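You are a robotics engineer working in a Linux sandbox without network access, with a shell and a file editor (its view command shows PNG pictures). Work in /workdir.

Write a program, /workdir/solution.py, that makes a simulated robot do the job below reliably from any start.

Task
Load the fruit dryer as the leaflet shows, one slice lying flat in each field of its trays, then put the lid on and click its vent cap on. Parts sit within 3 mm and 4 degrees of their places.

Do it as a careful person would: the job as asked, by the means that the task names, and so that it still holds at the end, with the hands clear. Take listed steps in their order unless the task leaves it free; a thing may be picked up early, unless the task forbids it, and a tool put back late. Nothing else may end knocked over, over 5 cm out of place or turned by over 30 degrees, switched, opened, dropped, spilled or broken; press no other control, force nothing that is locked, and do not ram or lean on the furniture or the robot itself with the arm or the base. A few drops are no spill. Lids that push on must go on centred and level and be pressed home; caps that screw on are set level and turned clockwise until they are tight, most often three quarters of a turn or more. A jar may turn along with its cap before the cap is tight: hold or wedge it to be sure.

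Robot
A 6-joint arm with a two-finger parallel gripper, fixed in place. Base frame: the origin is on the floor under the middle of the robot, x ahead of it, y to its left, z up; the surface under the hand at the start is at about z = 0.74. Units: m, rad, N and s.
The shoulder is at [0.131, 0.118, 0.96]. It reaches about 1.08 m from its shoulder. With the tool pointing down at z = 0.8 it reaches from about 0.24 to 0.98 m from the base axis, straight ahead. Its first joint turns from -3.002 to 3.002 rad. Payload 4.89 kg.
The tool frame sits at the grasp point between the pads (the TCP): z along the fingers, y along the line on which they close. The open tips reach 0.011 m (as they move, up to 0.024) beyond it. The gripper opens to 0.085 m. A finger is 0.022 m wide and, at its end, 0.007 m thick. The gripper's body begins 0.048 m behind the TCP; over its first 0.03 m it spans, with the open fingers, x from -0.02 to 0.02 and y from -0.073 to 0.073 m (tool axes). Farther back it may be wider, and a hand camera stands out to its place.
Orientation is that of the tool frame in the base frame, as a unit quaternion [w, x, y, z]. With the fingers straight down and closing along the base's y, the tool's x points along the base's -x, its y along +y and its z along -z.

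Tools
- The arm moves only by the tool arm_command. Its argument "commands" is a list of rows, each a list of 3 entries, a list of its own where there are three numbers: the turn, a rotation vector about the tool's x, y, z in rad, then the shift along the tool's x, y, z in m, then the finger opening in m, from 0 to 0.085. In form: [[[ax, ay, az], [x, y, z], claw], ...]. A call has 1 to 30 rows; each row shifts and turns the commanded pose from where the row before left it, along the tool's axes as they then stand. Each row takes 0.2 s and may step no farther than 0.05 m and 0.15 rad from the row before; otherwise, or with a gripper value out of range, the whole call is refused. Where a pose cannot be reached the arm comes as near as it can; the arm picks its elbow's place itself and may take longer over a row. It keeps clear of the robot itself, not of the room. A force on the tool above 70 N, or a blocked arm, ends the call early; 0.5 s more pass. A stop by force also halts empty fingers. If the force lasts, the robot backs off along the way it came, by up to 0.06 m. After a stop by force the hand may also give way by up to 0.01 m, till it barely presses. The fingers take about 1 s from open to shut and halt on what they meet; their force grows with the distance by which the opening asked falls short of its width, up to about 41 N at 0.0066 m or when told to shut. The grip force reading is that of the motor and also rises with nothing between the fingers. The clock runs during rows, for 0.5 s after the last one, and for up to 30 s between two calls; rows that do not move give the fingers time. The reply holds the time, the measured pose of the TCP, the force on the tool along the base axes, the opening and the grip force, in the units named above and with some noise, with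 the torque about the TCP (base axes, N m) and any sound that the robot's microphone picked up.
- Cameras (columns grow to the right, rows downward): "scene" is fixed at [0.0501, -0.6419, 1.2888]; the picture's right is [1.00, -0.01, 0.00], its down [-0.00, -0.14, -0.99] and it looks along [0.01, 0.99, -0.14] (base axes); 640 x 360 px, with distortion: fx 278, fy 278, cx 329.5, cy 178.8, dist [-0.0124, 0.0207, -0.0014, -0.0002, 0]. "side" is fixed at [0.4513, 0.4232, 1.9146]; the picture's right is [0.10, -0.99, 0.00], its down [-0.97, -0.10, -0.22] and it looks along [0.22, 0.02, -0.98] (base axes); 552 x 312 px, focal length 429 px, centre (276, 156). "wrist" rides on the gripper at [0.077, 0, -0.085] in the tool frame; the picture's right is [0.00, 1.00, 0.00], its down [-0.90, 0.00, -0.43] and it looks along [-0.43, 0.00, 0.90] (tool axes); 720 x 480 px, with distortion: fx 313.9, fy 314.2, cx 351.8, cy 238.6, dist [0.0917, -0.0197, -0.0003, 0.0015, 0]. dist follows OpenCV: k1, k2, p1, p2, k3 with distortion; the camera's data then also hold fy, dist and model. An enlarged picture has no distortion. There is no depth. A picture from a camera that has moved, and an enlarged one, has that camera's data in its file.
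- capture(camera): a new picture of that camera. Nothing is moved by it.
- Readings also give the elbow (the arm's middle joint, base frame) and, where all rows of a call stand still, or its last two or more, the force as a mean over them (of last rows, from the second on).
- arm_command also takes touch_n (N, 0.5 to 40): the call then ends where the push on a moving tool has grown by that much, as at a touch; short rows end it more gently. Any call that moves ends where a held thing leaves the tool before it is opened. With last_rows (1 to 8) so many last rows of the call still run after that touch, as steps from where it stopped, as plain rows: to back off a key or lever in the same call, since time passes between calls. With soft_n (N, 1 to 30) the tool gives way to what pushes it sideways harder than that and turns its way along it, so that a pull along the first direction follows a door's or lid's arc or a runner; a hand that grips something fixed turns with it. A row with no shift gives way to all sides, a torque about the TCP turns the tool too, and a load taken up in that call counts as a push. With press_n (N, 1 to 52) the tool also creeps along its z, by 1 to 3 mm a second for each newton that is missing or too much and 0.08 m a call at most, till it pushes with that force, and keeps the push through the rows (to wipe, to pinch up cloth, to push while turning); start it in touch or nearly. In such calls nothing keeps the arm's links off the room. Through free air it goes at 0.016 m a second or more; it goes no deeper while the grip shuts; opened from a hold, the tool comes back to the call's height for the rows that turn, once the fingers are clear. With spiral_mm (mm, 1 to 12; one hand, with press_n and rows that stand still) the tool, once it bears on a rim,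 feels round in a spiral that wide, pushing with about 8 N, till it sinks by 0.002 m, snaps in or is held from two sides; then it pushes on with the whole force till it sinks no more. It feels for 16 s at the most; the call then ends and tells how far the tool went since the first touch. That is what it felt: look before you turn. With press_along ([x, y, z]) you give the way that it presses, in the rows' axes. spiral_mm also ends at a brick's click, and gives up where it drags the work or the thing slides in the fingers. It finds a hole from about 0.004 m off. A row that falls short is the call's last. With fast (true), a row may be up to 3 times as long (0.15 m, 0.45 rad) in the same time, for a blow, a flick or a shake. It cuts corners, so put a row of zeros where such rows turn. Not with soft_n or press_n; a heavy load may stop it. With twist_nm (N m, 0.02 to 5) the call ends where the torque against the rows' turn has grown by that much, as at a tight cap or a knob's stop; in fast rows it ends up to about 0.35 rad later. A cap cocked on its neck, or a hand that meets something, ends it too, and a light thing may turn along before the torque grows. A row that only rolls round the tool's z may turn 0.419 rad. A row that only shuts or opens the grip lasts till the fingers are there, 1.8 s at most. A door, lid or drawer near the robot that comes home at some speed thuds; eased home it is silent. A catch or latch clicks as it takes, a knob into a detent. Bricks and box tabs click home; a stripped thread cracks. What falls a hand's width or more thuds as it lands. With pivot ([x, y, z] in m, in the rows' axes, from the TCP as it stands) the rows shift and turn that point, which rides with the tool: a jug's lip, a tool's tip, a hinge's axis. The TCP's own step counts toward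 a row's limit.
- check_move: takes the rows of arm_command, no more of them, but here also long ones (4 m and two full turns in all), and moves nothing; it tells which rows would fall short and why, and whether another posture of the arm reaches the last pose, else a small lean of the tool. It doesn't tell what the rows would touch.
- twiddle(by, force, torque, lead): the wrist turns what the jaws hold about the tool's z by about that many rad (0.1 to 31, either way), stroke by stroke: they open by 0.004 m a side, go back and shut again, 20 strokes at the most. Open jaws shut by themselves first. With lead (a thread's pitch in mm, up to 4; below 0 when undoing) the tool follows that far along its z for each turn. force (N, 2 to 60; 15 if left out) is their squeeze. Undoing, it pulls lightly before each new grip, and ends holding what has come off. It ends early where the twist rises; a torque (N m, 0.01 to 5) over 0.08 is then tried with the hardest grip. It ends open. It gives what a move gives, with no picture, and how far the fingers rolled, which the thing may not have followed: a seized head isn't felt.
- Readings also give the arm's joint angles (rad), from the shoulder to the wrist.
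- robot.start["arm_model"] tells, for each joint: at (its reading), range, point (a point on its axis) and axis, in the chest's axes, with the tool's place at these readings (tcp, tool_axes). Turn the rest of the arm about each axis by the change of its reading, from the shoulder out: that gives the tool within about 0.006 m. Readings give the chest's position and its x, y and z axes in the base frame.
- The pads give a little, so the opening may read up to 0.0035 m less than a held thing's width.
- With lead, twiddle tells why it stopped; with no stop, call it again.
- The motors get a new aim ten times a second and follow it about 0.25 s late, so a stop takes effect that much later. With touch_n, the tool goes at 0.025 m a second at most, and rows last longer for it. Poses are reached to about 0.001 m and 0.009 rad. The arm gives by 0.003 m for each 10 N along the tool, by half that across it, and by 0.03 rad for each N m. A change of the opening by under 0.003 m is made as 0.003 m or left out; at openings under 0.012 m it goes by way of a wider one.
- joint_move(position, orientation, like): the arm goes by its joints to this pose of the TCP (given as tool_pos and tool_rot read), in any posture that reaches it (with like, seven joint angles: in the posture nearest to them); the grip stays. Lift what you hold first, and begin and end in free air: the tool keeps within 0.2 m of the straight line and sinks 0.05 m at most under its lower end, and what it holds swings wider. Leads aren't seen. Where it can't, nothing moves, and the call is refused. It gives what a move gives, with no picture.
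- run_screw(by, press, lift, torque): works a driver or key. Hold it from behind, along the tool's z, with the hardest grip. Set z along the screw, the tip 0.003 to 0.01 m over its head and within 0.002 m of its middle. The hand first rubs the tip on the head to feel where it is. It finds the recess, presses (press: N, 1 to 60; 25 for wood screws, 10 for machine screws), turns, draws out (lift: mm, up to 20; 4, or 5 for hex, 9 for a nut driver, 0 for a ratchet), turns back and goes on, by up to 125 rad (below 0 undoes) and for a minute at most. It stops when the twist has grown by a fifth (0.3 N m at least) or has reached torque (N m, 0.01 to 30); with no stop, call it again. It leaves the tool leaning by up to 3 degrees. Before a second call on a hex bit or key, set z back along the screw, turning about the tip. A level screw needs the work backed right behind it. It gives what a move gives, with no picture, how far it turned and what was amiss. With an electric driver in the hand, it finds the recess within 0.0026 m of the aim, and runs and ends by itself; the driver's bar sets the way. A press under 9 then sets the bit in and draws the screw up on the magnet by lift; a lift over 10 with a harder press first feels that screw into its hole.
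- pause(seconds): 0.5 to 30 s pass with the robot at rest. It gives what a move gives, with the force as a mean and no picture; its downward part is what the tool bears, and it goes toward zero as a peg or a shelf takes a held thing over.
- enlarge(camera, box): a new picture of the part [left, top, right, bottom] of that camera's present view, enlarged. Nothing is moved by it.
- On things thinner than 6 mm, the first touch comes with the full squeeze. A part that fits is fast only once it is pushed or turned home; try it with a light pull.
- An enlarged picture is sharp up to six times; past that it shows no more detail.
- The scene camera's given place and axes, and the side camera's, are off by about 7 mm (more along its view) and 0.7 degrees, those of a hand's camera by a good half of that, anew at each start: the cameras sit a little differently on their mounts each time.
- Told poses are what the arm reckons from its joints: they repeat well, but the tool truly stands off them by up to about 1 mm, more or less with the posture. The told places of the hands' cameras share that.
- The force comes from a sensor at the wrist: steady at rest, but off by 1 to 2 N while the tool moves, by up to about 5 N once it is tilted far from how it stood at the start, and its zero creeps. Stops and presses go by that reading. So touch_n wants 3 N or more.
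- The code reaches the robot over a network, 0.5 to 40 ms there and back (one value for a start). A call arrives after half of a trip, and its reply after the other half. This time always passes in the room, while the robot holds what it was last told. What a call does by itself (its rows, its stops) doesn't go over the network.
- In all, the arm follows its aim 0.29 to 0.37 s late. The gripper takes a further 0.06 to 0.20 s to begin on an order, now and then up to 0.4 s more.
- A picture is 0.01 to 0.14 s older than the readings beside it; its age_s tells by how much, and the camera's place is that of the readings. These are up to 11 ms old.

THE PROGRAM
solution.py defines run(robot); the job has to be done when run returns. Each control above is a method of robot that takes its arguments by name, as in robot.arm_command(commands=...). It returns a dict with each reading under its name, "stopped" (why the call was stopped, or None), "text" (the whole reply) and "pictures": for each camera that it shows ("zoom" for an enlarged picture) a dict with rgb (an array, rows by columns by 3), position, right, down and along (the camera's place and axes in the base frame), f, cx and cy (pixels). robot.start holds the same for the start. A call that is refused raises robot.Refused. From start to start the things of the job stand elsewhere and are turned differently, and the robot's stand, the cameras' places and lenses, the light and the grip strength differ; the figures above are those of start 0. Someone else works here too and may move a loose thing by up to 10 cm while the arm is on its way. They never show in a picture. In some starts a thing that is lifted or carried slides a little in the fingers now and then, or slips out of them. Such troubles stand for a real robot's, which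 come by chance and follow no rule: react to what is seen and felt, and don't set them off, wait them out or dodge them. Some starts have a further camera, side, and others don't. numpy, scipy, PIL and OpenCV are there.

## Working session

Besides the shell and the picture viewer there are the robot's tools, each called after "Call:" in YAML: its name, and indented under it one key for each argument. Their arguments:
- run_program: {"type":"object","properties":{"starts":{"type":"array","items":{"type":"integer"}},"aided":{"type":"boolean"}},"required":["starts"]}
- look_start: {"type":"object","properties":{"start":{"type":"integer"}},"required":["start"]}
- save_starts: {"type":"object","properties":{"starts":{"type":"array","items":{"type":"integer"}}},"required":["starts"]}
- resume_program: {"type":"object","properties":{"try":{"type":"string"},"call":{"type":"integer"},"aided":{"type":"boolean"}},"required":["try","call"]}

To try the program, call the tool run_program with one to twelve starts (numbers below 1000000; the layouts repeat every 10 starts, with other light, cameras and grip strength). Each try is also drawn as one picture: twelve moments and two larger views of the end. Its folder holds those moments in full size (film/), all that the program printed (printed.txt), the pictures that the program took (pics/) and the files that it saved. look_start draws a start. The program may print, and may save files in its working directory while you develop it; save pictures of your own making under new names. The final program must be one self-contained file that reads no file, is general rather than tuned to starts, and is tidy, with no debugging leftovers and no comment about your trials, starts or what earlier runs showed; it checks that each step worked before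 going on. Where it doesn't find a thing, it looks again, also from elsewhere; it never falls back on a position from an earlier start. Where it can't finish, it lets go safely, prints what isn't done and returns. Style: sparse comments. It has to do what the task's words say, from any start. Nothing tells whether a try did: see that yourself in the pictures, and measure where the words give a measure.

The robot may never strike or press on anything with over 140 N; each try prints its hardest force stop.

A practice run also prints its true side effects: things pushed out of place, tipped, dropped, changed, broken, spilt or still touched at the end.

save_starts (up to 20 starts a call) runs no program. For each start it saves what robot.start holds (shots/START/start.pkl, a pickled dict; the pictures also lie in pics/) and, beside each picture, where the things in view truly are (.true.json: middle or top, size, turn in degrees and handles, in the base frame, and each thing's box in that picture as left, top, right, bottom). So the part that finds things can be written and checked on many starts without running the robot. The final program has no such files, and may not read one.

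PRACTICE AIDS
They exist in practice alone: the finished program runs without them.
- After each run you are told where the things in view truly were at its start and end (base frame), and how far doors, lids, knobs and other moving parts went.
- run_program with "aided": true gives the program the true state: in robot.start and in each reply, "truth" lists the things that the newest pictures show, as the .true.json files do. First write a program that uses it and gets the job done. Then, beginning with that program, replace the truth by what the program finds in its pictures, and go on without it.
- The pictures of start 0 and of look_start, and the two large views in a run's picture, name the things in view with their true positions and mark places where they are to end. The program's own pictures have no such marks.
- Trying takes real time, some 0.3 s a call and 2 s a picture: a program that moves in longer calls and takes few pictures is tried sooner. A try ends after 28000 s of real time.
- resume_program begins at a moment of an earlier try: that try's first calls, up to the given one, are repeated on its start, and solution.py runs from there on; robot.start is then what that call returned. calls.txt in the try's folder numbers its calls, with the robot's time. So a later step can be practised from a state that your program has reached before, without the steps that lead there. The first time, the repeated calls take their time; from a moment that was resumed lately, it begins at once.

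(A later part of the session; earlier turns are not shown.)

```bash
cd /workdir && ls && wc src/*.py && cat build.py && grep -n "0.83" src/*.py && grep -n "0.0016" src/*.py
```

```text
bt.py
build.py
c0.npy
core.py
dbg.py
dbg_survey.py
dev.py
dv.py
e1.py
ed.py
hh.py
hh2.py
hl.py
keep_solution.py
lg.py
lib0.py
mont.py
o0.txt
o1.txt
pics
pics.py
res.py
runs
sg.py
shots
solution.py
src
src_v1
start0
t1.py
t10.py
t11.py
t12.py
t13.py
t14.py
t15.py
t16.py
t17.py
t18.py
t19.py
t2.py
t20.py
t21.py
t22.py
t23.py
t24.py
t25.py
t26.py
t27.py
t28.py
t29.py
t3.py
t30.py
t31.py
t32.py
t33.py
t34.py
t35.py
t36.py
t37.py
t38.py
t39.py
t4.py
t40.py
t41.py
t42.py
t43.py
t44.py
t45.py
t46.py
t47.py
t48.py
t49.py
t5.py
t50.py
t51.py
t52.py
t53.py
t54.py
t55.py
t6.py
t7.py
t8.py
t9.py
tr.py
v
x_cap.py
x_drop.py
x_end.py
x_far.py
x_grip.py
x_grip2.py
x_skip.py
  226   952  7527 src/a_geo.py
  352  2415 19483 src/b_vis.py
  142   697  6228 src/c_arm.py
   66   445  3475 src/d_things.py
  179  1129 10041 src/e_hunt.py
  245  1442 12391 src/f_bench.py
  598  3206 29405 src/g_job.py
 1808 10286 88550 total
import sys,glob
src=''.join(open(f).read() for f in sorted(glob.glob('src/[a-y]_*.py'))).rstrip()+'\n'
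open('core.py','w').write(src)
extra=''.join(open(f).read() for f in sys.argv[1:])
open('solution.py','w').write(src+extra)
src/b_vis.py:60:                            circle(0.0283, 0, (0, 0, -1), slant=(0.42, 9), reach=0.02)]),
src/g_job.py:36:    return yaw + min((wrap(yaw_of(field) + side * 0.83 - yaw, np.pi) for side in (-1, 1)), key=abs)
src/g_job.py:514:            if belongs and apart(piece, bench.field(place)) < 0.0016 + 0.0002 * min(self.nudges[place], 3):
```

```bash
cd /workdir && cat src/g_job.py
```

```text
# ---------------------------------------------------------------- the hand

HELD = {'tray': np.array([0.005, 0.003, 0.004, 0.08, 0.08, 0.05]),
        'lid': np.array([0.005, 0.003, 0.004, 0.08, 0.08, 0.05]),
        'cap': np.array([0.005, 0.003, 0.004, 0.002, 0.002, 0.05]),
        **dict.fromkeys(SLICES, np.array([0.005, 0.005, 0.0002, 0.08, 0.08, 0.05]))}
MARGIN = 0.0015
LEANS = (-0.95, 0.3)
TURNS = np.array(sorted(np.arange(-12, 12) * np.pi / 12, key=abs))
SIGHT = np.linspace(CAMERA_AT, (0.015, 0, 0), 25)


def upright(pose):
    """The same place and tilt, without any yaw."""
    axis = np.cross(UP, pose[:3, 2])
    return frame(pose[:3, 3], turn(axis * tilt_of(pose) / (np.linalg.norm(axis) + 1e-12)))


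def grasp(kind, thing, yaw, lean):
    """The tool's pose that holds a thing, its finger tips just clear of what lies under them."""
    shape, rotation = KINDS[kind], pointing(yaw, lean)
    tips = shape.floor + MARGIN + 0.011 * abs(np.sin(lean))
    back = tip_length(shape.thickness) - (shape.contact - tips) / np.cos(lean)
    return upright(thing) @ frame(shape.contact * UP - back * rotation[:, 2], rotation)


def pinch(kind, thing, yaw, lean, aside, depth):
    """The tool's pose that holds a round thing, the tips that deep past the middle of its rim."""
    shape, rotation = KINDS[kind], pointing(yaw, lean)
    offset = rotation @ (aside, 0, depth - tip_length(shape.thickness))
    return upright(thing) @ frame(shape.height / 2 * UP + offset, rotation)


def diagonal(field, yaw):
    """The tool's yaw nearest to this one at which the open fingers fit into a field."""
    return yaw + min((wrap(yaw_of(field) + side * 0.83 - yaw, np.pi) for side in (-1, 1)), key=abs)


class Hand:
    """Takes, carries and sets down one thing at a time, and keeps note of one that went astray."""

    def __init__(self, arm, bench):
        self.arm, self.bench = arm, bench
        self.held = self.hold = self.stray = None
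        self.fumbles, self.balked = 0, []

    @property
    def load(self):
        return self.arm.pose @ self.hold

    def holding(self):
        """Whether the thing is between the fingers. A slice is gripped too lightly to feel."""
        if self.held not in SLICES:
            return abs(self.arm.width - KINDS[self.held].thickness) < (0.0015 if self.held == 'tray' else 0.004)
        if clearance(carry(self.arm.pose, SIGHT), self.bench.blocks()) < 0.002:
            return True
        view = self.bench.look()
        face = view.project(carry(self.load, rings((0.012, 0.016), [SLICE_HEIGHT / 2])))
        share = view.sample(np.float32(view.coloured(self.held)), face).mean()
        return share > (0.3 if self.arm.reply['gripper_force'] > 0.3 else 0.7)

    def roomiest(self, shape, poses, blocks, enough, needed=-1.0, sight=SIGHT[:0]):
        """The index of the first pose within reach that leaves the hand enough room, else of the roomiest."""
        options = [(needed, 1)]
        hand = np.vstack([hand_points(shape.thickness), hand_points(shape.thickness + 2 * shape.play), sight])
        leaflet = Block(level(self.bench.base[:3, 3], self.bench.facing()) @ level((0.33, 0, 0)), 0.2, 1.0, 0.35)
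        for index, pose in enumerate(poses):
            if self.arm.reaches(pose, raised(pose, 0.06)):
                near = [block for block in blocks if apart(block.pose, pose) < 0.3] + [leaflet]
                options.append((min(clearance(carry(pose, hand), near), enough), -index))
                if options[-1][0] == enough:
                    break
        return None if max(options) is options[0] else -max(options)[1]

    def choose_grasp(self, kind, thing, postures):
        poses = [grasp(kind, thing, *posture) for posture in postures]
        index = self.roomiest(KINDS[kind], poses, self.bench.blocks_above(thing), 0.005, -0.001, SIGHT)
        return None if index is None else postures[index]

    def hover(self, shape, pose):
        arm = self.arm
        arm.opening = shape.thickness + 2 * shape.play
        clear = self.bench.relief(0.004).depth(carry(pose, hand_points(arm.opening))).max() + 0.015
        arm.travel(arm.drawn_in(raised(pose, max(clear, 0.05 if shape.radius else 0.1))), self.bench.cruise)

    def close_on(self, kind, thing):
        arm, thickness = self.arm, KINDS[kind].thickness
        if kind in SLICES:
            openings, enough = SOFT_GRIPS[kind]
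            arm.grip_softly(thickness + np.array(openings), enough)
        else:
            arm.grip(0.0)
        self.held, self.hold = kind, np.linalg.inv(arm.pose) @ thing
        self.hold[1, 3] = 0

    def take(self, kind, thing, postures):
        """Grips a loose thing where a last look shows it. Tells the pose that it has there."""
        arm, bench, shape = self.arm, self.bench, KINDS[kind]
        bench.forget(kind, thing)
        posture = self.choose_grasp(kind, thing, postures)
        self.stray = kind, thing
        self.fumbles += 1
        if posture is None:
            raise Mishap(f'the {kind} is hard to reach')
        yaw, lean = posture
        self.hover(shape, grasp(kind, thing, yaw, lean))
        view = bench.look()
        seen = measure(view, kind, thing, np.array([0.02, 0.02, 0.005, 0.01, 0.01, 0.1]), 0.01)
        if seen is None:
            raise Mishap(f'the {kind} is not where it was')
        if not shape.radius:
            yaw += wrap(yaw_of(seen) - yaw_of(thing))
        thing = level(seen[:3, 3], yaw if shape.radius else yaw_of(seen))
        pose = grasp(kind, thing, yaw, lean)
        if not shape.radius:
            arm.move(raised(pose, 0.04))
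        if arm.lower(pose, 0.011 if kind in SLICES else 0.0) > 0.003:
            raise Mishap(f'the fingers met something above the {kind}')
        if kind in SLICES:
            # The finger tips have felt the height that the slice lies at, which places it along the line of sight.
            ground = carry(arm.pose, hand_points(arm.width))[:, 2].min() if arm.reply['stopped'] else seen[2, 3]
            sight = seen[:3, 3] + SLICE_HEIGHT * UP - view.pose[:3, 3]
            thing = shifted(thing, sight * (ground - seen[2, 3]) / sight[2])
            arm.move(grasp(kind, thing, yaw, lean), step=0.004)
        elif arm.reply['stopped']:
            arm.move(raised(arm.aim, MARGIN))
        self.close_on(kind, thing)
        try:
            self.check_hold()
        except Mishap:
            self.held = None
            raise
        self.fumbles = 0
        if not shape.radius:
            bench.homes[kind].insert(0, thing)
        return thing

    def check_hold(self):
        """Measures how the thing lies in the fingers, and returns the view with it blanked out."""
        kind, view, expected = self.held, self.bench.look(), self.load
        seen = measure(view, kind, expected, HELD[kind], 0.01, held=True)
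        if seen is None or (apart(seen, expected) > 0.005 if kind in SLICES else not self.holding()):
            raise Mishap(f'the {kind} does not lie in the fingers as it should')
        if KINDS[kind].radius:
            view.hide(carry(seen, body_of(kind)))
        if kind not in SLICES:
            self.hold = np.linalg.inv(view.tool) @ seen
        return view

    def route(self, goal):
        """Poses that lead to above the goal, no higher than the hand and its load have to go."""
        arm, relief = self.arm, self.bench.relief(0.02)
        body = np.vstack([hand_points(arm.width), carry(self.hold, body_of(self.held))])
        line = [arm.aim] + arm.line(arm.aim, goal, 0.015)
        needs = np.array([pose[2, 3] + relief.depth(carry(pose, body)).max() + 0.016 for pose in line])
        heights = np.minimum(np.maximum.accumulate(needs), np.maximum.accumulate(needs[::-1])[::-1])
        heights = heights.max() - (heights.max() - np.maximum(heights[:-1], heights[1:])) // 0.02 * 0.02
        path = []
        for height, legs in groupby(range(len(heights)), heights.__getitem__):
            legs = list(legs)
            path += [at_height(line[index], height) for index in (legs[0], legs[-1] + 1)]
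        return [arm.drawn_in(pose) for pose in path]

    def carry_over(self, goal, check):
        """Brings the tool above the goal; where the load seems to slip, it is checked first."""
        for _ in range(6):
            if self.arm.move(*self.route(goal), step=0.03):
                return
            if not self.arm.felt_slip:
                break
            check()
        raise Mishap(f'the {self.held} could not be carried: {self.arm.reply["stopped"]}')

    def carry_to(self, target):
        self.carry_over(target @ np.linalg.inv(self.hold), self.check_hold)
        return self.check_hold()

    def lower_onto(self, target, beyond):
        """Lowers the held thing until it bears. Tells the height left over."""
        for _ in range(4):
            short = self.arm.lower(target @ np.linalg.inv(self.hold), beyond)
            if not self.arm.felt_slip or short < 0.001:
                break
            self.check_hold()
        return short

    def release(self, gap):
        self.arm.grip(KINDS[self.held].thickness + gap)
        self.held = self.stray = None
        self.arm.lift(0.035)

    def withdraw(self, free_force):
        """Lets go of a slice in a field. A finger that bears on the tray backs off, or it would drag the tray up."""
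        arm = self.arm
        arm.grip(KINDS[self.held].thickness + 0.0047)
        self.held = self.stray = None
        eased = shifted(arm.aim, np.clip(0.00035 * (arm.force - free_force), -0.0008, 0.0008) * (1, 1, 0))
        arm.move(eased, eased @ level((0, 0, -0.012)), step=0.004)
        arm.grip(arm.opening - 0.006)
        arm.lift(0.025)

    def set_down(self, target):
        soft, free_force = self.held in SLICES, self.arm.force
        if self.lower_onto(target, 0.001 if soft else 0.004) > 0.003:
            raise Mishap(f'the {self.held} caught on something')
        if soft:
            self.withdraw(free_force)
        else:
            self.release(0.014)

    def resting_pose(self):
        """The tool's pose that lays the held thing, as level as may be, on a free place that one came from."""
        kind, bench, body = self.held, self.bench, body_of(self.held)
        homes = bench.homes[kind]
        if kind in SLICES:
            homes = sorted((home for fruit in SLICES for home in bench.homes[fruit]),
                           key=lambda home: (apart(home, self.load) < 0.06, apart(home, self.load)))
        if kind == 'cap':
            homes = sorted(bench.homes['tray'], key=range_of)
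        home = max(homes + [level((*self.load[:2, 3], bench.table), yaw_of(self.load))],
                   key=lambda pose: min(clearance(carry(pose, body), bench.blocks_above(pose)), 0.008))
        if not KINDS[kind].radius:
            return alike(home, self.load) @ np.linalg.inv(self.hold)
        lean = np.clip(np.arctan2(-self.hold[0, 2], -self.hold[2, 2]), *LEANS)
        middle = carry(self.hold, KINDS[kind].height / 2 * UP)
        points = np.vstack([carry(self.hold, body), hand_points(self.arm.width)])
        yaw, poses = yaw_of(self.arm.aim) + np.pi, []
        for turned in TURNS:
            rotation = pointing(yaw + turned, lean)
            pose = frame(home[:3, 3] - rotation @ middle, rotation)
            poses.append(raised(pose, home[2, 3] - carry(pose, points)[:, 2].min()))
        index = self.roomiest(KINDS[kind], poses, bench.blocks_above(home), 0.005)
        if index is None:
            raise Mishap(f'there is no place for the {kind}')
        return poses[index]

    def put_back(self):
        def check():
            if not self.holding():
                raise Mishap(f'the {kind} slipped out of the fingers')

        kind, pose = self.held, self.resting_pose()
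        self.carry_over(pose, check)
        for _ in range(4):
            self.arm.lower(pose, 0.001 if kind in SLICES else 0.01)
            if not self.arm.felt_slip:
                break
        place = self.load
        self.release(0.014)
        self.stray = kind, place

    def let_go(self):
        """Puts back what the hand holds, or else sets it down where it is, and lifts the hand clear."""
        arm, bench = self.arm, self.bench
        try:
            if self.held and self.holding():
                self.put_back()
        except Mishap:
            if self.holding():
                arm.lower(raised(arm.aim, bench.relief().depth(carry(self.load, body_of(self.held))).max()), 0.005)
        if self.held:
            self.stray, self.held = (self.held, self.load), None
        if arm.opening < 0.06 and arm.aim[2, 3] < bench.cruise:
            arm.grip(np.clip(arm.width + 0.005, 0.013, OPEN))
        arm.lift(max(bench.cruise - arm.aim[2, 3], 0))
        arm.grip(OPEN)

    def pick_up(self, kind, thing, random):
        """Grips a thing that lies askew or on others, and puts it back where it came from."""
        shape, options, self.fumbles = KINDS[kind], [], 0
        if shape.radius:
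            for yaw, lean, aside, depth in product(TURNS, np.arange(-15, 15) * 0.2,
                                                   (0, 0.006, -0.006), (0.007, 0.0045, 0.0025)):
                if kind == 'cap' or abs(lean) < 2:
                    left = abs(lean - np.clip(lean, *LEANS))
                    cost = 3 * left + 0.5 * abs(lean) + 60 * abs(aside) - 60 * depth
                    options.append((cost, pinch(kind, thing, yaw, lean, aside, depth)))
        else:
            own = yaw_of(np.linalg.inv(upright(thing)) @ thing)
            for yaw, lean in product(np.arange(0, 6, np.pi if kind == 'tray' else np.pi / 2), np.arange(-3, 3) * 0.15):
                options.append((2 * abs(lean), grasp(kind, thing, own + yaw, lean)))
        balked = np.array([pose[:3, 1] for pose in self.balked if apart(pose, thing) < 0.03] + [0 * UP])
        options = [(cost + np.arccos(-pose[2, 2]) + 2 * (np.abs(balked @ pose[:3, 1]) > 0.94).sum()
                    + random.uniform(0, 0.3), pose) for cost, pose in options if pose[2, 2] < -0.5]
        poses = [pose for _, pose in sorted(options, key=lambda option: option[0])]
        blocks = self.bench.blocks() + [Block(level((*thing[:2, 3], self.bench.table)), 1.0, 1.0, 0.0)]
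        index = self.roomiest(shape, poses, blocks, 0.002, 0.001)
        if index is None:
            shape = shape._replace(play=shape.play / 2)
            index = self.roomiest(shape, poses, blocks, 0.002)
        if index is None:
            raise Mishap(f'the {kind} is out of reach')
        self.balked.append(poses[index])
        self.hover(shape, poses[index])
        if self.arm.lower(poses[index]) > 0.005:
            raise Mishap(f'the fingers met something above the {kind}')
        self.close_on(kind, thing)
        if not self.holding():
            self.held = None
            raise Mishap(f'the fingers missed the {kind}')
        self.balked.pop()
        self.put_back()


# ---------------------------------------------------------------- the job

STEPS = ['find the dryer', 'set the first tray', 'fill it', 'set the second tray', 'fill it',
         'put the lid on', 'put the cap on', 'click the cap home']


class Job:
    def __init__(self, robot):
        self.arm = Arm(robot)
        self.bench = Bench(robot, self.arm)
        self.hand = Hand(self.arm, self.bench)
        self.random = np.random.default_rng(0)
        self.done, self.nudges, self.pressed = 0, Counter(), False

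    def advance(self):
        """Looks at how things stand, and does what comes next."""
        bench = self.bench
        if not self.done:
            bench.find_base()
            bench.survey()
            self.done = 1
        elif self.hand.stray:
            self.recover(*self.hand.stray)
        else:
            view, parts = bench.view_stack(), len(bench.stack)
            if 'lid' in bench.stack:
                self.close_vent(view)
            elif not parts or self.fill(view, LEAFLET[parts - 1]):
                self.done = 2 * parts + 1
                self.stack_up('tray' if parts < len(LEAFLET) else 'lid')

    def recover(self, kind, near):
        """Finds a thing that went astray, and brings it to lie flat and free again."""
        bench, hand, shape = self.bench, self.hand, KINDS[kind]
        hand.stray = None
        thing = bench.find_stray(kind, near)
        if not shape.radius and self.seated(thing):
            return self.add_to_stack(kind)
        if bench.on_stack(thing):
            if kind in SLICES and bench.stack[-1:] == ['tray'] and self.slide_home(kind, thing):
                return
            off_neck = change_to(thing, raised(bench.top, GLASS_TOP))[:3]
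            if kind == 'cap' and np.linalg.norm(off_neck) < 0.008 and tilt_of(thing) < 0.15:
                return
        elif bench.lies_free(kind, thing) and hand.fumbles < 3:
            return bench.loose[kind].append(level(thing[:3, 3], yaw_of(thing)))
        hand.stray = kind, thing
        hand.pick_up(kind, thing, self.random)

    def next_loose(self, kind):
        thing = self.bench.hint(kind)
        if thing is None:
            aside = 0.08 * heading(self.random.uniform(0, 2 * np.pi))
            self.hand.stray = kind, shifted(self.bench.top, aside - 0.08 * heading(self.bench.facing()))
            raise Mishap(f'no {kind} is in sight')
        return thing

    def nearest_field(self, piece):
        return min(BACK_ROW + FRONT_ROW, key=lambda place: apart(piece, self.bench.field(place)))

    def slide_home(self, fruit, piece):
        """Slides a slice that fell into the tray toward its field, if that is free. Tells whether it is."""
        bench, place = self.bench, self.nearest_field(piece)
        field = bench.field(place)
        if LEAFLET[len(bench.stack) - 1][place] != fruit or any(apart(field, other) < 0.02 for _, other in bench.laid):
            return False
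        if tilt_of(piece) < 0.07 and abs(piece[2, 3] - field[2, 3]) < 0.003:
            bench.laid.append((fruit, level((*piece[:2, 3], field[2, 3]))))
            return True
        if tilt_of(piece) > 0.7 or self.nudges[place] > 2:
            return False
        self.hand.stray = fruit, piece
        self.nudge(fruit, piece, place)
        return True

    def seated(self, pose):
        seat = self.bench.seat(len(self.bench.stack))
        return abs(pose[2, 3] - seat[2, 3]) < 0.002 and tilt_of(pose) < 0.015 and apart(pose, seat) < 0.01

    def add_to_stack(self, kind):
        self.bench.stack.append(kind)
        self.bench.laid, self.nudges = [], Counter()
        self.done += 1

    def postures(self, kind, thing, leans=(0.0, 0.1, 0.2)):
        """Yaws and leans for a tray or the lid, the same on the table as on the dryer."""
        seat, postures = self.bench.seat(len(self.bench.stack)), []
        for lean, side in product(leans, (0, 1)):
            turned = (np.pi / 2 if kind == 'lid' else np.pi) + side * np.pi
            pose = grasp(kind, seat, yaw_of(seat) + turned, lean)
            if self.arm.reaches(pose, raised(pose, 0.03)):
                postures.append((yaw_of(alike(thing, seat)) + turned, lean))
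        return postures

    def way_near(self, tray, blocks):
        """Two shifts, one after the other, that bring a tray to where the hand reaches its middle."""
        rim = carry(tray, outline(0, 0, ANY)[::3, :3])
        shifts = [np.array([x, y, 0]) for x, y in product(np.arange(-0.3, 0.1, 0.01), repeat=2)]
        for shift in sorted(shifts, key=np.linalg.norm):
            goal = shifted(tray, shift)
            if any(self.arm.reaches(raised(grasp('tray', goal, *posture), 0.13))
                   for posture in self.postures('tray', goal, [0])):
                for corner in (shift / 2, shift * (1, 0, 0), shift * (0, 1, 0)):
                    way = np.vstack([np.linspace(shift, corner, 8), np.linspace(corner, 0, 8)])
                    if all(clearance(rim + step, blocks) > min(0.2 * np.linalg.norm(step) - 0.002, 0.008)
                           for step in way):
                        return corner, shift
        raise Mishap('there is no room to draw the tray near')

    def wall_grasp(self, tray, shifts, blocks):
        """The tool's pose on a wall of a tray, within reach after each of the shifts too."""
        along, across = HALF_LENGTH - WALL_WIDTH / 2, HALF_WIDTH - WALL_WIDTH / 2
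        spots = [(x, y, 0) for x, y in product((0.06, -0.06, 0.085, -0.085), (across, -across))]
        spots += [(x, y, np.pi / 2) for x, y in product((along, -along), (0.04, -0.04))]
        poses = [grasp('tray', tray @ level((x, y, 0.002)), yaw_of(tray) + yaw + side, sign * lean)
                 for lean, sign, (x, y, yaw), side in product(np.arange(0, 0.7, 0.15), (1, -1), spots, (0, np.pi))]
        poses = [pose @ frame((0, 0, 0), turn((cant, 0, 0))) for cant in (0, 0.12, -0.12) for pose in poses]
        poses = [pose for pose in poses if all(self.arm.reaches(shifted(pose, shift)) for shift in shifts)]
        index = self.hand.roomiest(KINDS['tray'], poses, blocks, 0.005, 0.0)
        if index is None:
            raise Mishap('the tray is out of reach')
        return poses[index]

    def draw_near(self, tray):
        """Pulls a tray by a wall to a free place where the hand reaches its middle."""
        arm, bench = self.arm, self.bench
        seen = measure(bench.look_at(tray[:3, 3], 0.3, bearing_of(tray)), 'tray', tray, LYING, 0.01)
        bench.forget('tray', tray)
        self.hand.stray = 'tray', tray
        if seen is None:
            raise Mishap('the tray is not where it was')
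        blocks = bench.blocks_above(seen)
        shifts = self.way_near(seen, blocks)
        pose, goal = self.wall_grasp(seen, shifts, blocks), shifted(seen, shifts[-1])
        arm.opening = 0.025
        arm.travel(raised(pose, 0.05), bench.cruise)
        if arm.lower(pose) > 0.004:
            raise Mishap('the fingers met something above the tray')
        arm.grip(0.0)
        if abs(arm.width - WALL_WIDTH) > 0.003:
            raise Mishap('the fingers missed the tray')
        arm.move(*(shifted(pose, shift) for shift in shifts), step=0.015)
        arm.grip(0.025)
        self.hand.stray = None
        bench.loose['tray'].append(goal)
        return goal

    def stack_up(self, kind):
        """Sets a tray or the lid on the dryer."""
        bench, hand = self.bench, self.hand
        thing = self.next_loose(kind)
        poses = [raised(grasp(kind, thing, *posture), 0.06) for posture in self.postures(kind, thing)]
        if kind == 'tray' and not any(map(self.arm.reaches, poses)):
            thing = self.draw_near(thing)
        thing = hand.take(kind, thing, self.postures(kind, thing))
        seat = alike(bench.seat(len(bench.stack)), thing)
        hand.carry_to(seat)
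        hand.set_down(seat)
        hand.stray = kind, seat
        seen = measure(bench.look_at(raised(seat, TRAY_PITCH)[:3, 3], 0.24, bench.facing()), kind, seat, LOOSE)
        if seen is None or not self.seated(seen):
            raise Mishap(f'the {kind} is not seated')
        hand.stray = None
        self.add_to_stack(kind)

    def field_posture(self, fruit, field):
        """The diagonal of a field along which the fingers fit, and the lean that reaches it."""
        yaw = diagonal(field, bearing_of(field))
        for lean in np.arange(0, 0.5, 0.04):
            if self.arm.reaches(raised(grasp(fruit, field, yaw, lean), 0.05)):
                return yaw, lean
        raise Mishap('a field of the tray is out of reach')

    def lay(self, fruit, place):
        """Lays a slice in a field of the topmost tray."""
        bench, hand = self.bench, self.hand
        yaw, lean = self.field_posture(fruit, bench.field(place))
        turns = sorted(np.arange(-7, 8) * 0.25, key=abs)
        hand.take(fruit, self.next_loose(fruit), [(yaw + bench.askew + each, lean) for each in turns])
        bench.follow_stack(hand.carry_to(level(bench.field(place)[:3, 3], yaw)), anywhere=False)
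        field = bench.field(place)
        hand.set_down(level(field[:3, 3], diagonal(field, yaw)))
        self.nudges[place] = 0

    def nudge(self, fruit, piece, place):
        """Slides a slice to the middle of its field with the finger tips on its top."""
        arm, field = self.arm, self.bench.field(place)
        self.nudges[place] += 1
        rotation = pointing(*self.field_posture(fruit, field))
        top = carry(piece, SLICE_HEIGHT * UP)
        tips = top + (0.011 * abs(rotation[2, 0]) + 0.02 * np.sin(tilt_of(piece))) * UP
        pose = frame(tips - tip_length(0.028) * rotation[:, 2], rotation)
        shift = (field[:3, 3] - top) * (1, 1, 0)
        arm.opening = 0.028
        arm.travel(raised(pose, 0.03), self.bench.cruise)
        if abs(arm.lower(pose, 0.006)) < 0.005:
            if tilt_of(piece) < 0.04 and piece[2, 3] < field[2, 3] + 0.002:
                arm.move(raised(arm.aim, -0.0006), shifted(raised(arm.aim, -0.0006), shift), step=0.001, touch_n=7)
            else:
                arm.move(shifted(arm.aim, shift), step=0.001, press_n=3.0)
        arm.lift(0.04)

    def fill(self, view, wanted):
        """Does the next thing that the topmost tray needs. Tells whether it needed nothing."""
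        bench, vacant = self.bench, dict(wanted)
        bench.note_laid(view)
        for fruit, piece in bench.laid:
            place = self.nearest_field(piece)
            belongs = vacant.pop(place, None) == fruit
            if belongs and apart(piece, bench.field(place)) < 0.0016 + 0.0002 * min(self.nudges[place], 3):
                continue
            bench.laid = [entry for entry in bench.laid if entry[1] is not piece]
            if belongs and self.nudges[place] < 6:
                self.nudge(fruit, piece, place)
            else:
                self.hand.stray = fruit, piece
                self.hand.pick_up(fruit, piece, self.random)
            return False
        for place, fruit in product(vacant, set(wanted.values())):
            floor = view.project(carry(bench.field(place), rings((0.012, 0.02, 0.027), [SLICE_HEIGHT])))
            if view.sample(np.float32(view.coloured(fruit)), floor).mean() > 0.3:
                self.hand.stray = fruit, bench.field(place)
                raise Mishap(f'a slice of {fruit} does not lie flat')
        if vacant:
            place = max(vacant, key=lambda place: apart(bench.field(place), self.next_loose(vacant[place])))
            self.lay(vacant[place], place)
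        return not vacant

    def close_vent(self, view):
        bench = self.bench
        cap = measure(view, 'cap', raised(bench.top, GLASS_TOP + 0.002), HELD['cap'])
        if cap is None or apart(cap, bench.top) > 0.003:
            self.done, self.pressed = STEPS.index('put the cap on'), False
            self.put_cap()
        elif not self.pressed:
            self.done = STEPS.index('click the cap home')
            self.press_cap()
        else:
            self.done = len(STEPS)

    def put_cap(self):
        arm, bench, hand = self.arm, self.bench, self.hand
        cap = self.next_loose('cap')
        # Far out, the hand leans with its camera on top, clear of the table.
        postures = [(bearing_of(cap) + aside + np.pi * (lean > 0.3), -lean if lean > 0.3 else lean)
                    for lean in np.arange(0, 1.15, 0.05) for aside in TURNS]
        cap = hand.take('cap', cap, postures)
        yaw = yaw_of(cap) + bearing_of(bench.top) - bearing_of(cap)
        necks = [level(raised(bench.top, GLASS_TOP)[:3, 3], yaw + turned) for turned in TURNS]
        neck = max(necks, key=lambda neck: arm.reaches(raised(neck @ np.linalg.inv(hand.hold), 0.05)))
        hand.carry_to(neck)
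        arm.heard_snap = False
        if hand.lower_onto(neck, 0.003) > 0.008 and hand.holding():
            arm.feel_in(8)
        self.pressed = arm.heard_snap
        if not self.pressed and not (hand.holding() and hand.load[2, 3] < neck[2, 3] + 0.008):
            raise Mishap('the cap did not go onto the neck')
        hand.release(0.016)

    def press_cap(self):
        arm, bench = self.arm, self.bench
        height = GLASS_TOP + CAP_HEIGHT + 0.002 + tip_length(0.012)
        pose = frame(bench.top[:3, 3] + height * UP, pointing(bench.facing()))
        arm.opening = 0.012
        arm.travel(raised(pose, 0.03), bench.cruise)
        if arm.lower(pose, 0.004) < 0.008:
            for force in (12, 30):
                if not arm.heard_snap:
                    arm.move(raised(arm.aim, -0.015), step=0.0008, touch_n=force)
        self.pressed = arm.heard_snap or arm.pose[2, 3] < pose[2, 3] + 0.002
        arm.lift(0.04)
        if not self.pressed:
            self.hand.stray = 'cap', raised(bench.top, GLASS_TOP)
            raise Mishap('the cap does not go home')


def run(robot):
    job, best, idle = Job(robot), (0, 0), 0
    while job.done < len(STEPS) and idle < 25:
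        try:
            job.advance()
        except (Mishap, ValueError) as mishap:
            print(f'Looking again: {mishap}')
            job.hand.let_go()
            job.bench.askew = job.random.uniform(-0.25, 0.25)
        progress = job.done, len(job.bench.laid)
        best, idle = max(best, progress), 0 if progress > best else idle + 1
    if job.done < len(STEPS):
        job.hand.let_go()
        print('Not done: ' + ', '.join(STEPS[job.done:]))
    else:
        print('The dryer is loaded and closed.')
```

```bash
cd /workdir && cat res.py && cat t55.py && cat dbg.py && python res.py 031
```

```text
"""Checks the last truth of each aided try against the leaflet."""
import sys,glob,os,re
from dv import *
for d in sorted(glob.glob(f'runs/{int(sys.argv[1]):03d}_start*')):
    L=open(d+'/log.txt').read()
    T=pickle.load(open(sorted(glob.glob(d+'/p[0-9]*.pkl'))[-1],'rb')).get('truth') or []
    trays=[x for x in T if x['name']=='drying tray']; errs=[]
    for x in T:
        if any(f in x['name'] for f in SLICES) and trays:
            t=min(trays,key=lambda t:abs(t['centre'][2]-0.002-x['centre'][2])); P=level(t['centre'],np.radians(t['yaw']))
            errs.append(round(1e3*min(np.hypot(*(carry(P,(*p,0))-x['centre'])[:2]) for p in BACK_ROW+FRONT_ROW),1))
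    W={}
    for k,w,f in re.findall(r'> close_on  (pine|kiwi|oran).*\n.* w (\S+) (\S+)',L): W.setdefault(k,[]).append(float(f))
    print(d[5:],'errs',len(errs),sorted(errs)[-3:],'hunts',L.count('HUNT'),'pick',L.count('> pick_up'),'nudge',L.count('> nudge'),'snap',L.count('heard: snap'),'thud',L.count('thud'),'left',L.count('left the tool'),'grip',{k:(min(v),max(v)) for k,v in W.items()})
"""Truth minus measured, for the tray and for the slices, in the last view of each filled tray."""
import sys,re
from dv import *
np.set_printoptions(precision=1)
A={}
for d in sorted(sum((glob.glob(f'runs/{r}_start*') for r in sys.argv[1:]),[])):
    L=open(d+'/log.txt').read().split('\n'); run=d[5:8]+'/'+d.split('start')[1]
    for i,l in enumerate(L):
        if l.startswith('< fill = True'):
            j=max(k for k in range(i) if L[k].startswith('> fill')); n=int(re.search(r'V(\d+)',L[j]).group(1))
            m=[re.search(r'-> \[(\S+) (\S+) (\S+) y(\S+) t(\S+)\]',x) for x in L[j-8:j] if f'fit V{n} 1134' in x][-1]
            z=float(re.search(r'1134 \[\S+ \S+ (\S+)',m.string).group(1))
            P=level([float(m.group(1)),float(m.group(2)),z],np.radians(float(m.group(4))))
            v=pview(run,n); T=v.truth
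            if not T: continue
            t=min((x for x in T if x['name']=='drying tray'),key=lambda x:np.linalg.norm(x['centre']-P[:3,3]-0.0165*UP))
            E=[]
            for x in T:
                k=x['name'].split()[0]
                if k in SLICES and abs(x['centre'][2]-t['centre'][2]+0.002)<0.004 and np.hypot(*(x['centre']-P[:3,3])[:2])<0.12:
                    s=measure(v,k,level((*x['centre'][:2],z+FLOOR)),LYING)
                    if s is not None: E.append((x['centre']-s[:3,3])[:2]*1e3); A.setdefault(k,[]).append(E[-1]-(t['centre']-P[:3,3])[:2]*1e3)
            et=(t['centre']-P[:3,3]-0.0165*UP)*1e3
            print(run,n,'tray',et,'yaw %.1f'%(np.degrees(wrap(np.radians(t['yaw'])-yaw_of(P),np.pi))),'slices',np.mean(E,0),'+-',np.std(E,0),'rel',np.mean(E,0)-et[:2])
for k in A: print(k,np.mean(A[k],0),np.std(A[k],0))

# ======== debugging wrapper
import pickle as _pk, time as _tm, functools as _ft, traceback as _tb
_LOG = open('log.txt', 'w')
def _ps(p):
    if isinstance(p, Fit): return f'{_ps(p.pose)} sup {p.support:.2f} sp {p.spread*1e3:.2f}'
    if isinstance(p, np.ndarray) and p.shape == (4, 4): return f'[{p[0,3]:.4f} {p[1,3]:.4f} {p[2,3]:.4f} y{np.degrees(yaw_of(p)):.1f} t{np.degrees(tilt_of(p)):.1f}]'
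    if isinstance(p, np.ndarray): return str(p.round(4).tolist()) if p.size < 7 else '~'
    if isinstance(p, (list, tuple)): return '(' + ' '.join(map(_ps, p[:3])) + ')'
    if isinstance(p, (float, np.floating)): return f'{p:.4f}'
    if isinstance(p, View): return f'V{getattr(p, "n", "")}'
    if isinstance(p, (Job, Bench, Arm, Hand, Hunt, Relief, dict, np.random.Generator)) or callable(p) or hasattr(p, '__next__'): return ''
    return str(p)
_D = [0]; _N = dict(pic=0, call=0)
def _log(*a): print('  ' * _D[0] + ' '.join(map(str, a)), file=_LOG, flush=True)
def _wrap(f, enter=True):
    @_ft.wraps(f)
    def g(*a, **k):
        head = f.__name__ + ' ' + ' '.join(map(_ps, a))
        if enter: _log('>', head)
        _D[0] += 1
        try: r = f(*a, **k)
        except Exception as e:
            _D[0] -= 1; _log('!', f.__name__, repr(e)); raise
        _D[0] -= 1
        if r is not None or not enter: _log('<', f.__name__ if enter else head, '=', _ps(r))
        return r
    return g
for _c, _skip in ((Job, ('postures', 'advance', 'field_posture', 'seated', 'nearest_field')), (Hand, ('roomiest', 'route', 'hover', 'carry_over', 'choose_grasp')), (Bench, ('seat', 'blocks', 'blocks_above', 'on_stack', 'capture', 'look', 'go_to_see', 'look_at', 'sweep', 'facing', 'forget', 'field', 'things', 'relief', 'views_round', 'hint', 'note'))):
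    for _n, _f in list(vars(_c).items()):
        if callable(_f) and not _n.startswith('_') and _n not in _skip: setattr(_c, _n, _wrap(_f))
Arm.lower = _wrap(Arm.lower, False)
_fit = fit
def fit(view, model, guess, leeway, reach=0.006):
    r = _fit(view, model, guess, leeway, reach)
    if r.support > 0.35 or _D[0] < 4: _log('fit', _ps(view), len(model), _ps(guess), '->', _ps(r))
    return r
_hinit, _hrun = Hunt.__init__, Hunt.run
def _hi(self, views, kind, things, relief):
    _hinit(self, views, kind, things, relief); self.things = things
def _hr(self, near):
    t = _tm.process_time(); r = _hrun(self, near); ns = [v.n for v in self.views]
    m = np.array([self.marks(r[0][None], i) for i in range(len(ns))])[..., 0]
    _pk.dump(dict(ns=ns, kind=self.kind, things=self.things, blocks=_B[0], near=near, found=r), open(f'h{ns[0]:03d}.pkl', 'wb'))
    c = carry(r[0], UP * {'tray': 0.0165, 'lid': 0.018}.get(self.kind, self.shape.height / 2))
    T = [(np.linalg.norm(x['centre'] - c), x['centre'], x['tilt']) for x in _T[0] if self.kind in x['name']]
    _log('HUNT', self.kind, ns, _ps(r[0]), r[1], 'marks', m.T.round(2).tolist(), 'truth', _ps(min(T)) if T else '', 'cpu', round(_tm.process_time() - t))
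    return r
Hunt.__init__, Hunt.run = _hi, _hr
_B, _T = [None], [[]]
_rinit = Relief.__init__
def _ri(self, table, blocks, margin=0.0):
    _rinit(self, table, blocks, margin); _B[0] = (table, [tuple(b) for b in blocks], margin)
Relief.__init__ = _ri
_vinit = View.__init__
def _vi(self, reply, mount, balance):
    _vinit(self, reply, mount, balance); self.n = reply.get('n')
    _pk.dump((mount, balance), open(f'm{self.n:03d}.pkl', 'wb'))
View.__init__ = _vi
_KNOWN = ('time_s', 'tool_pos', 'tool_rot', 'ft_force', 'moment', 'width', 'gripper_force', 'joint angles', 'elbow', 'chest position', 'chest axes', 'joints allow', 'mean force')
class _Spy:
    def __init__(s, r): s.r = r; s.start = r.start; s.Refused = r.Refused; s.last = r.start; s.truth = {}
    def __getattr__(s, name):
        def call(**k):
            r = getattr(s.r, name)(**k); _N['call'] += 1
            if name == 'capture':
                _N['pic'] += 1; r['n'] = _N['pic']; _T[0] = r.get('truth') or []
                d = {**{k: v for k, v in s.last.items() if k != 'pictures'}, **r}
                p = dict(d['pictures']['wrist']); p['rgb'] = cv2.imencode('.png', p['rgb'])[1]; d['pictures'] = {'wrist': p}
                _pk.dump(d, open(f'p{r["n"]:03d}.pkl', 'wb'))
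                _log(f'#{_N["call"]} PIC {r["n"]}')
            else:
                s.last = r
                extra = [l for l in r['text'].split('\n') if not l.startswith(_KNOWN)]
                _log(f'#{_N["call"]} t{r["time_s"]} n{len(k.get("commands", []))}', r['tool_pos'], 'F', r['ft_force'], 'w', r['width'], r['gripper_force'], *[e[:110] for e in extra])
            return r
        return call
_run = run
def run(robot):
    t = _tm.time()
    try: _run(_Spy(robot))
    except Exception: _log(_tb.format_exc()); print(_tb.format_exc()[-600:])
    print('calls', _N, 'real', round(_tm.time() - t), 'cpu', round(_tm.process_time()))
031_start14048 errs 12 [np.float64(1.5), np.float64(1.5), np.float64(1.7)] hunts 3 pick 1 nudge 4 snap 1 thud 0 left 4 grip {'pine': (0.2, 3.5), 'kiwi': (0.7, 1.3), 'oran': (3.3, 4.1)}
031_start25159 errs 12 [np.float64(1.4), np.float64(1.4), np.float64(2.2)] hunts 1 pick 0 nudge 3 snap 1 thud 0 left 1 grip {'pine': (0.6, 3.4), 'kiwi': (0.8, 1.0), 'oran': (2.4, 3.0)}
031_start2562 errs 12 [np.float64(0.8), np.float64(1.0), np.float64(1.0)] hunts 1 pick 0 nudge 2 snap 1 thud 0 left 0 grip {'pine': (0.1, 4.4), 'kiwi': (1.0, 1.5), 'oran': (3.1, 3.3)}
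031_start51871 errs 12 [np.float64(1.5), np.float64(1.6), np.float64(2.2)] hunts 0 pick 0 nudge 2 snap 1 thud 0 left 3 grip {'pine': (0.6, 3.8), 'kiwi': (0.2, 1.0), 'oran': (0.0, 3.2)}
031_start60600 errs 12 [np.float64(1.9), np.float64(2.1), np.float64(2.2)] hunts 1 pick 0 nudge 1 snap 1 thud 0 left 2 grip {'pine': (2.8, 7.9), 'kiwi': (1.0, 1.2), 'oran': (3.5, 4.7)}
031_start64283 errs 12 [np.float64(1.0), np.float64(1.0), np.float64(1.4)] hunts 0 pick 0 nudge 2 snap 1 thud 0 left 3 grip {'pine': (0.0, 3.3), 'kiwi': (0.8, 1.1), 'oran': (1.9, 2.5)}
031_start71714 errs 12 [np.float64(1.3), np.float64(1.6), np.float64(2.3)] hunts 1 pick 0 nudge 0 snap 1 thud 0 left 3 grip {'pine': (0.0, 2.8), 'kiwi': (0.7, 1.3), 'oran': (3.2, 3.7)}
031_start82826 errs 12 [np.float64(1.5), np.float64(1.8), np.float64(1.8)] hunts 0 pick 0 nudge 4 snap 1 thud 0 left 2 grip {'pine': (0.2, 3.5), 'kiwi': (0.5, 1.3), 'oran': (1.1, 3.4)}
031_start90515 errs 12 [np.float64(1.0), np.float64(1.4), np.float64(1.5)] hunts 1 pick 0 nudge 5 snap 1 thud 0 left 4 grip {'pine': (0.1, 3.0), 'kiwi': (0.9, 1.0), 'oran': (2.4, 3.6)}
031_start93937 errs 12 [np.float64(2.3), np.float64(2.7), np.float64(2.8)] hunts 1 pick 0 nudge 3 snap 1 thud 0 left 1 grip {'pine': (1.1, 4.3), 'kiwi': (0.8, 1.1), 'oran': (2.8, 3.8)}
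```

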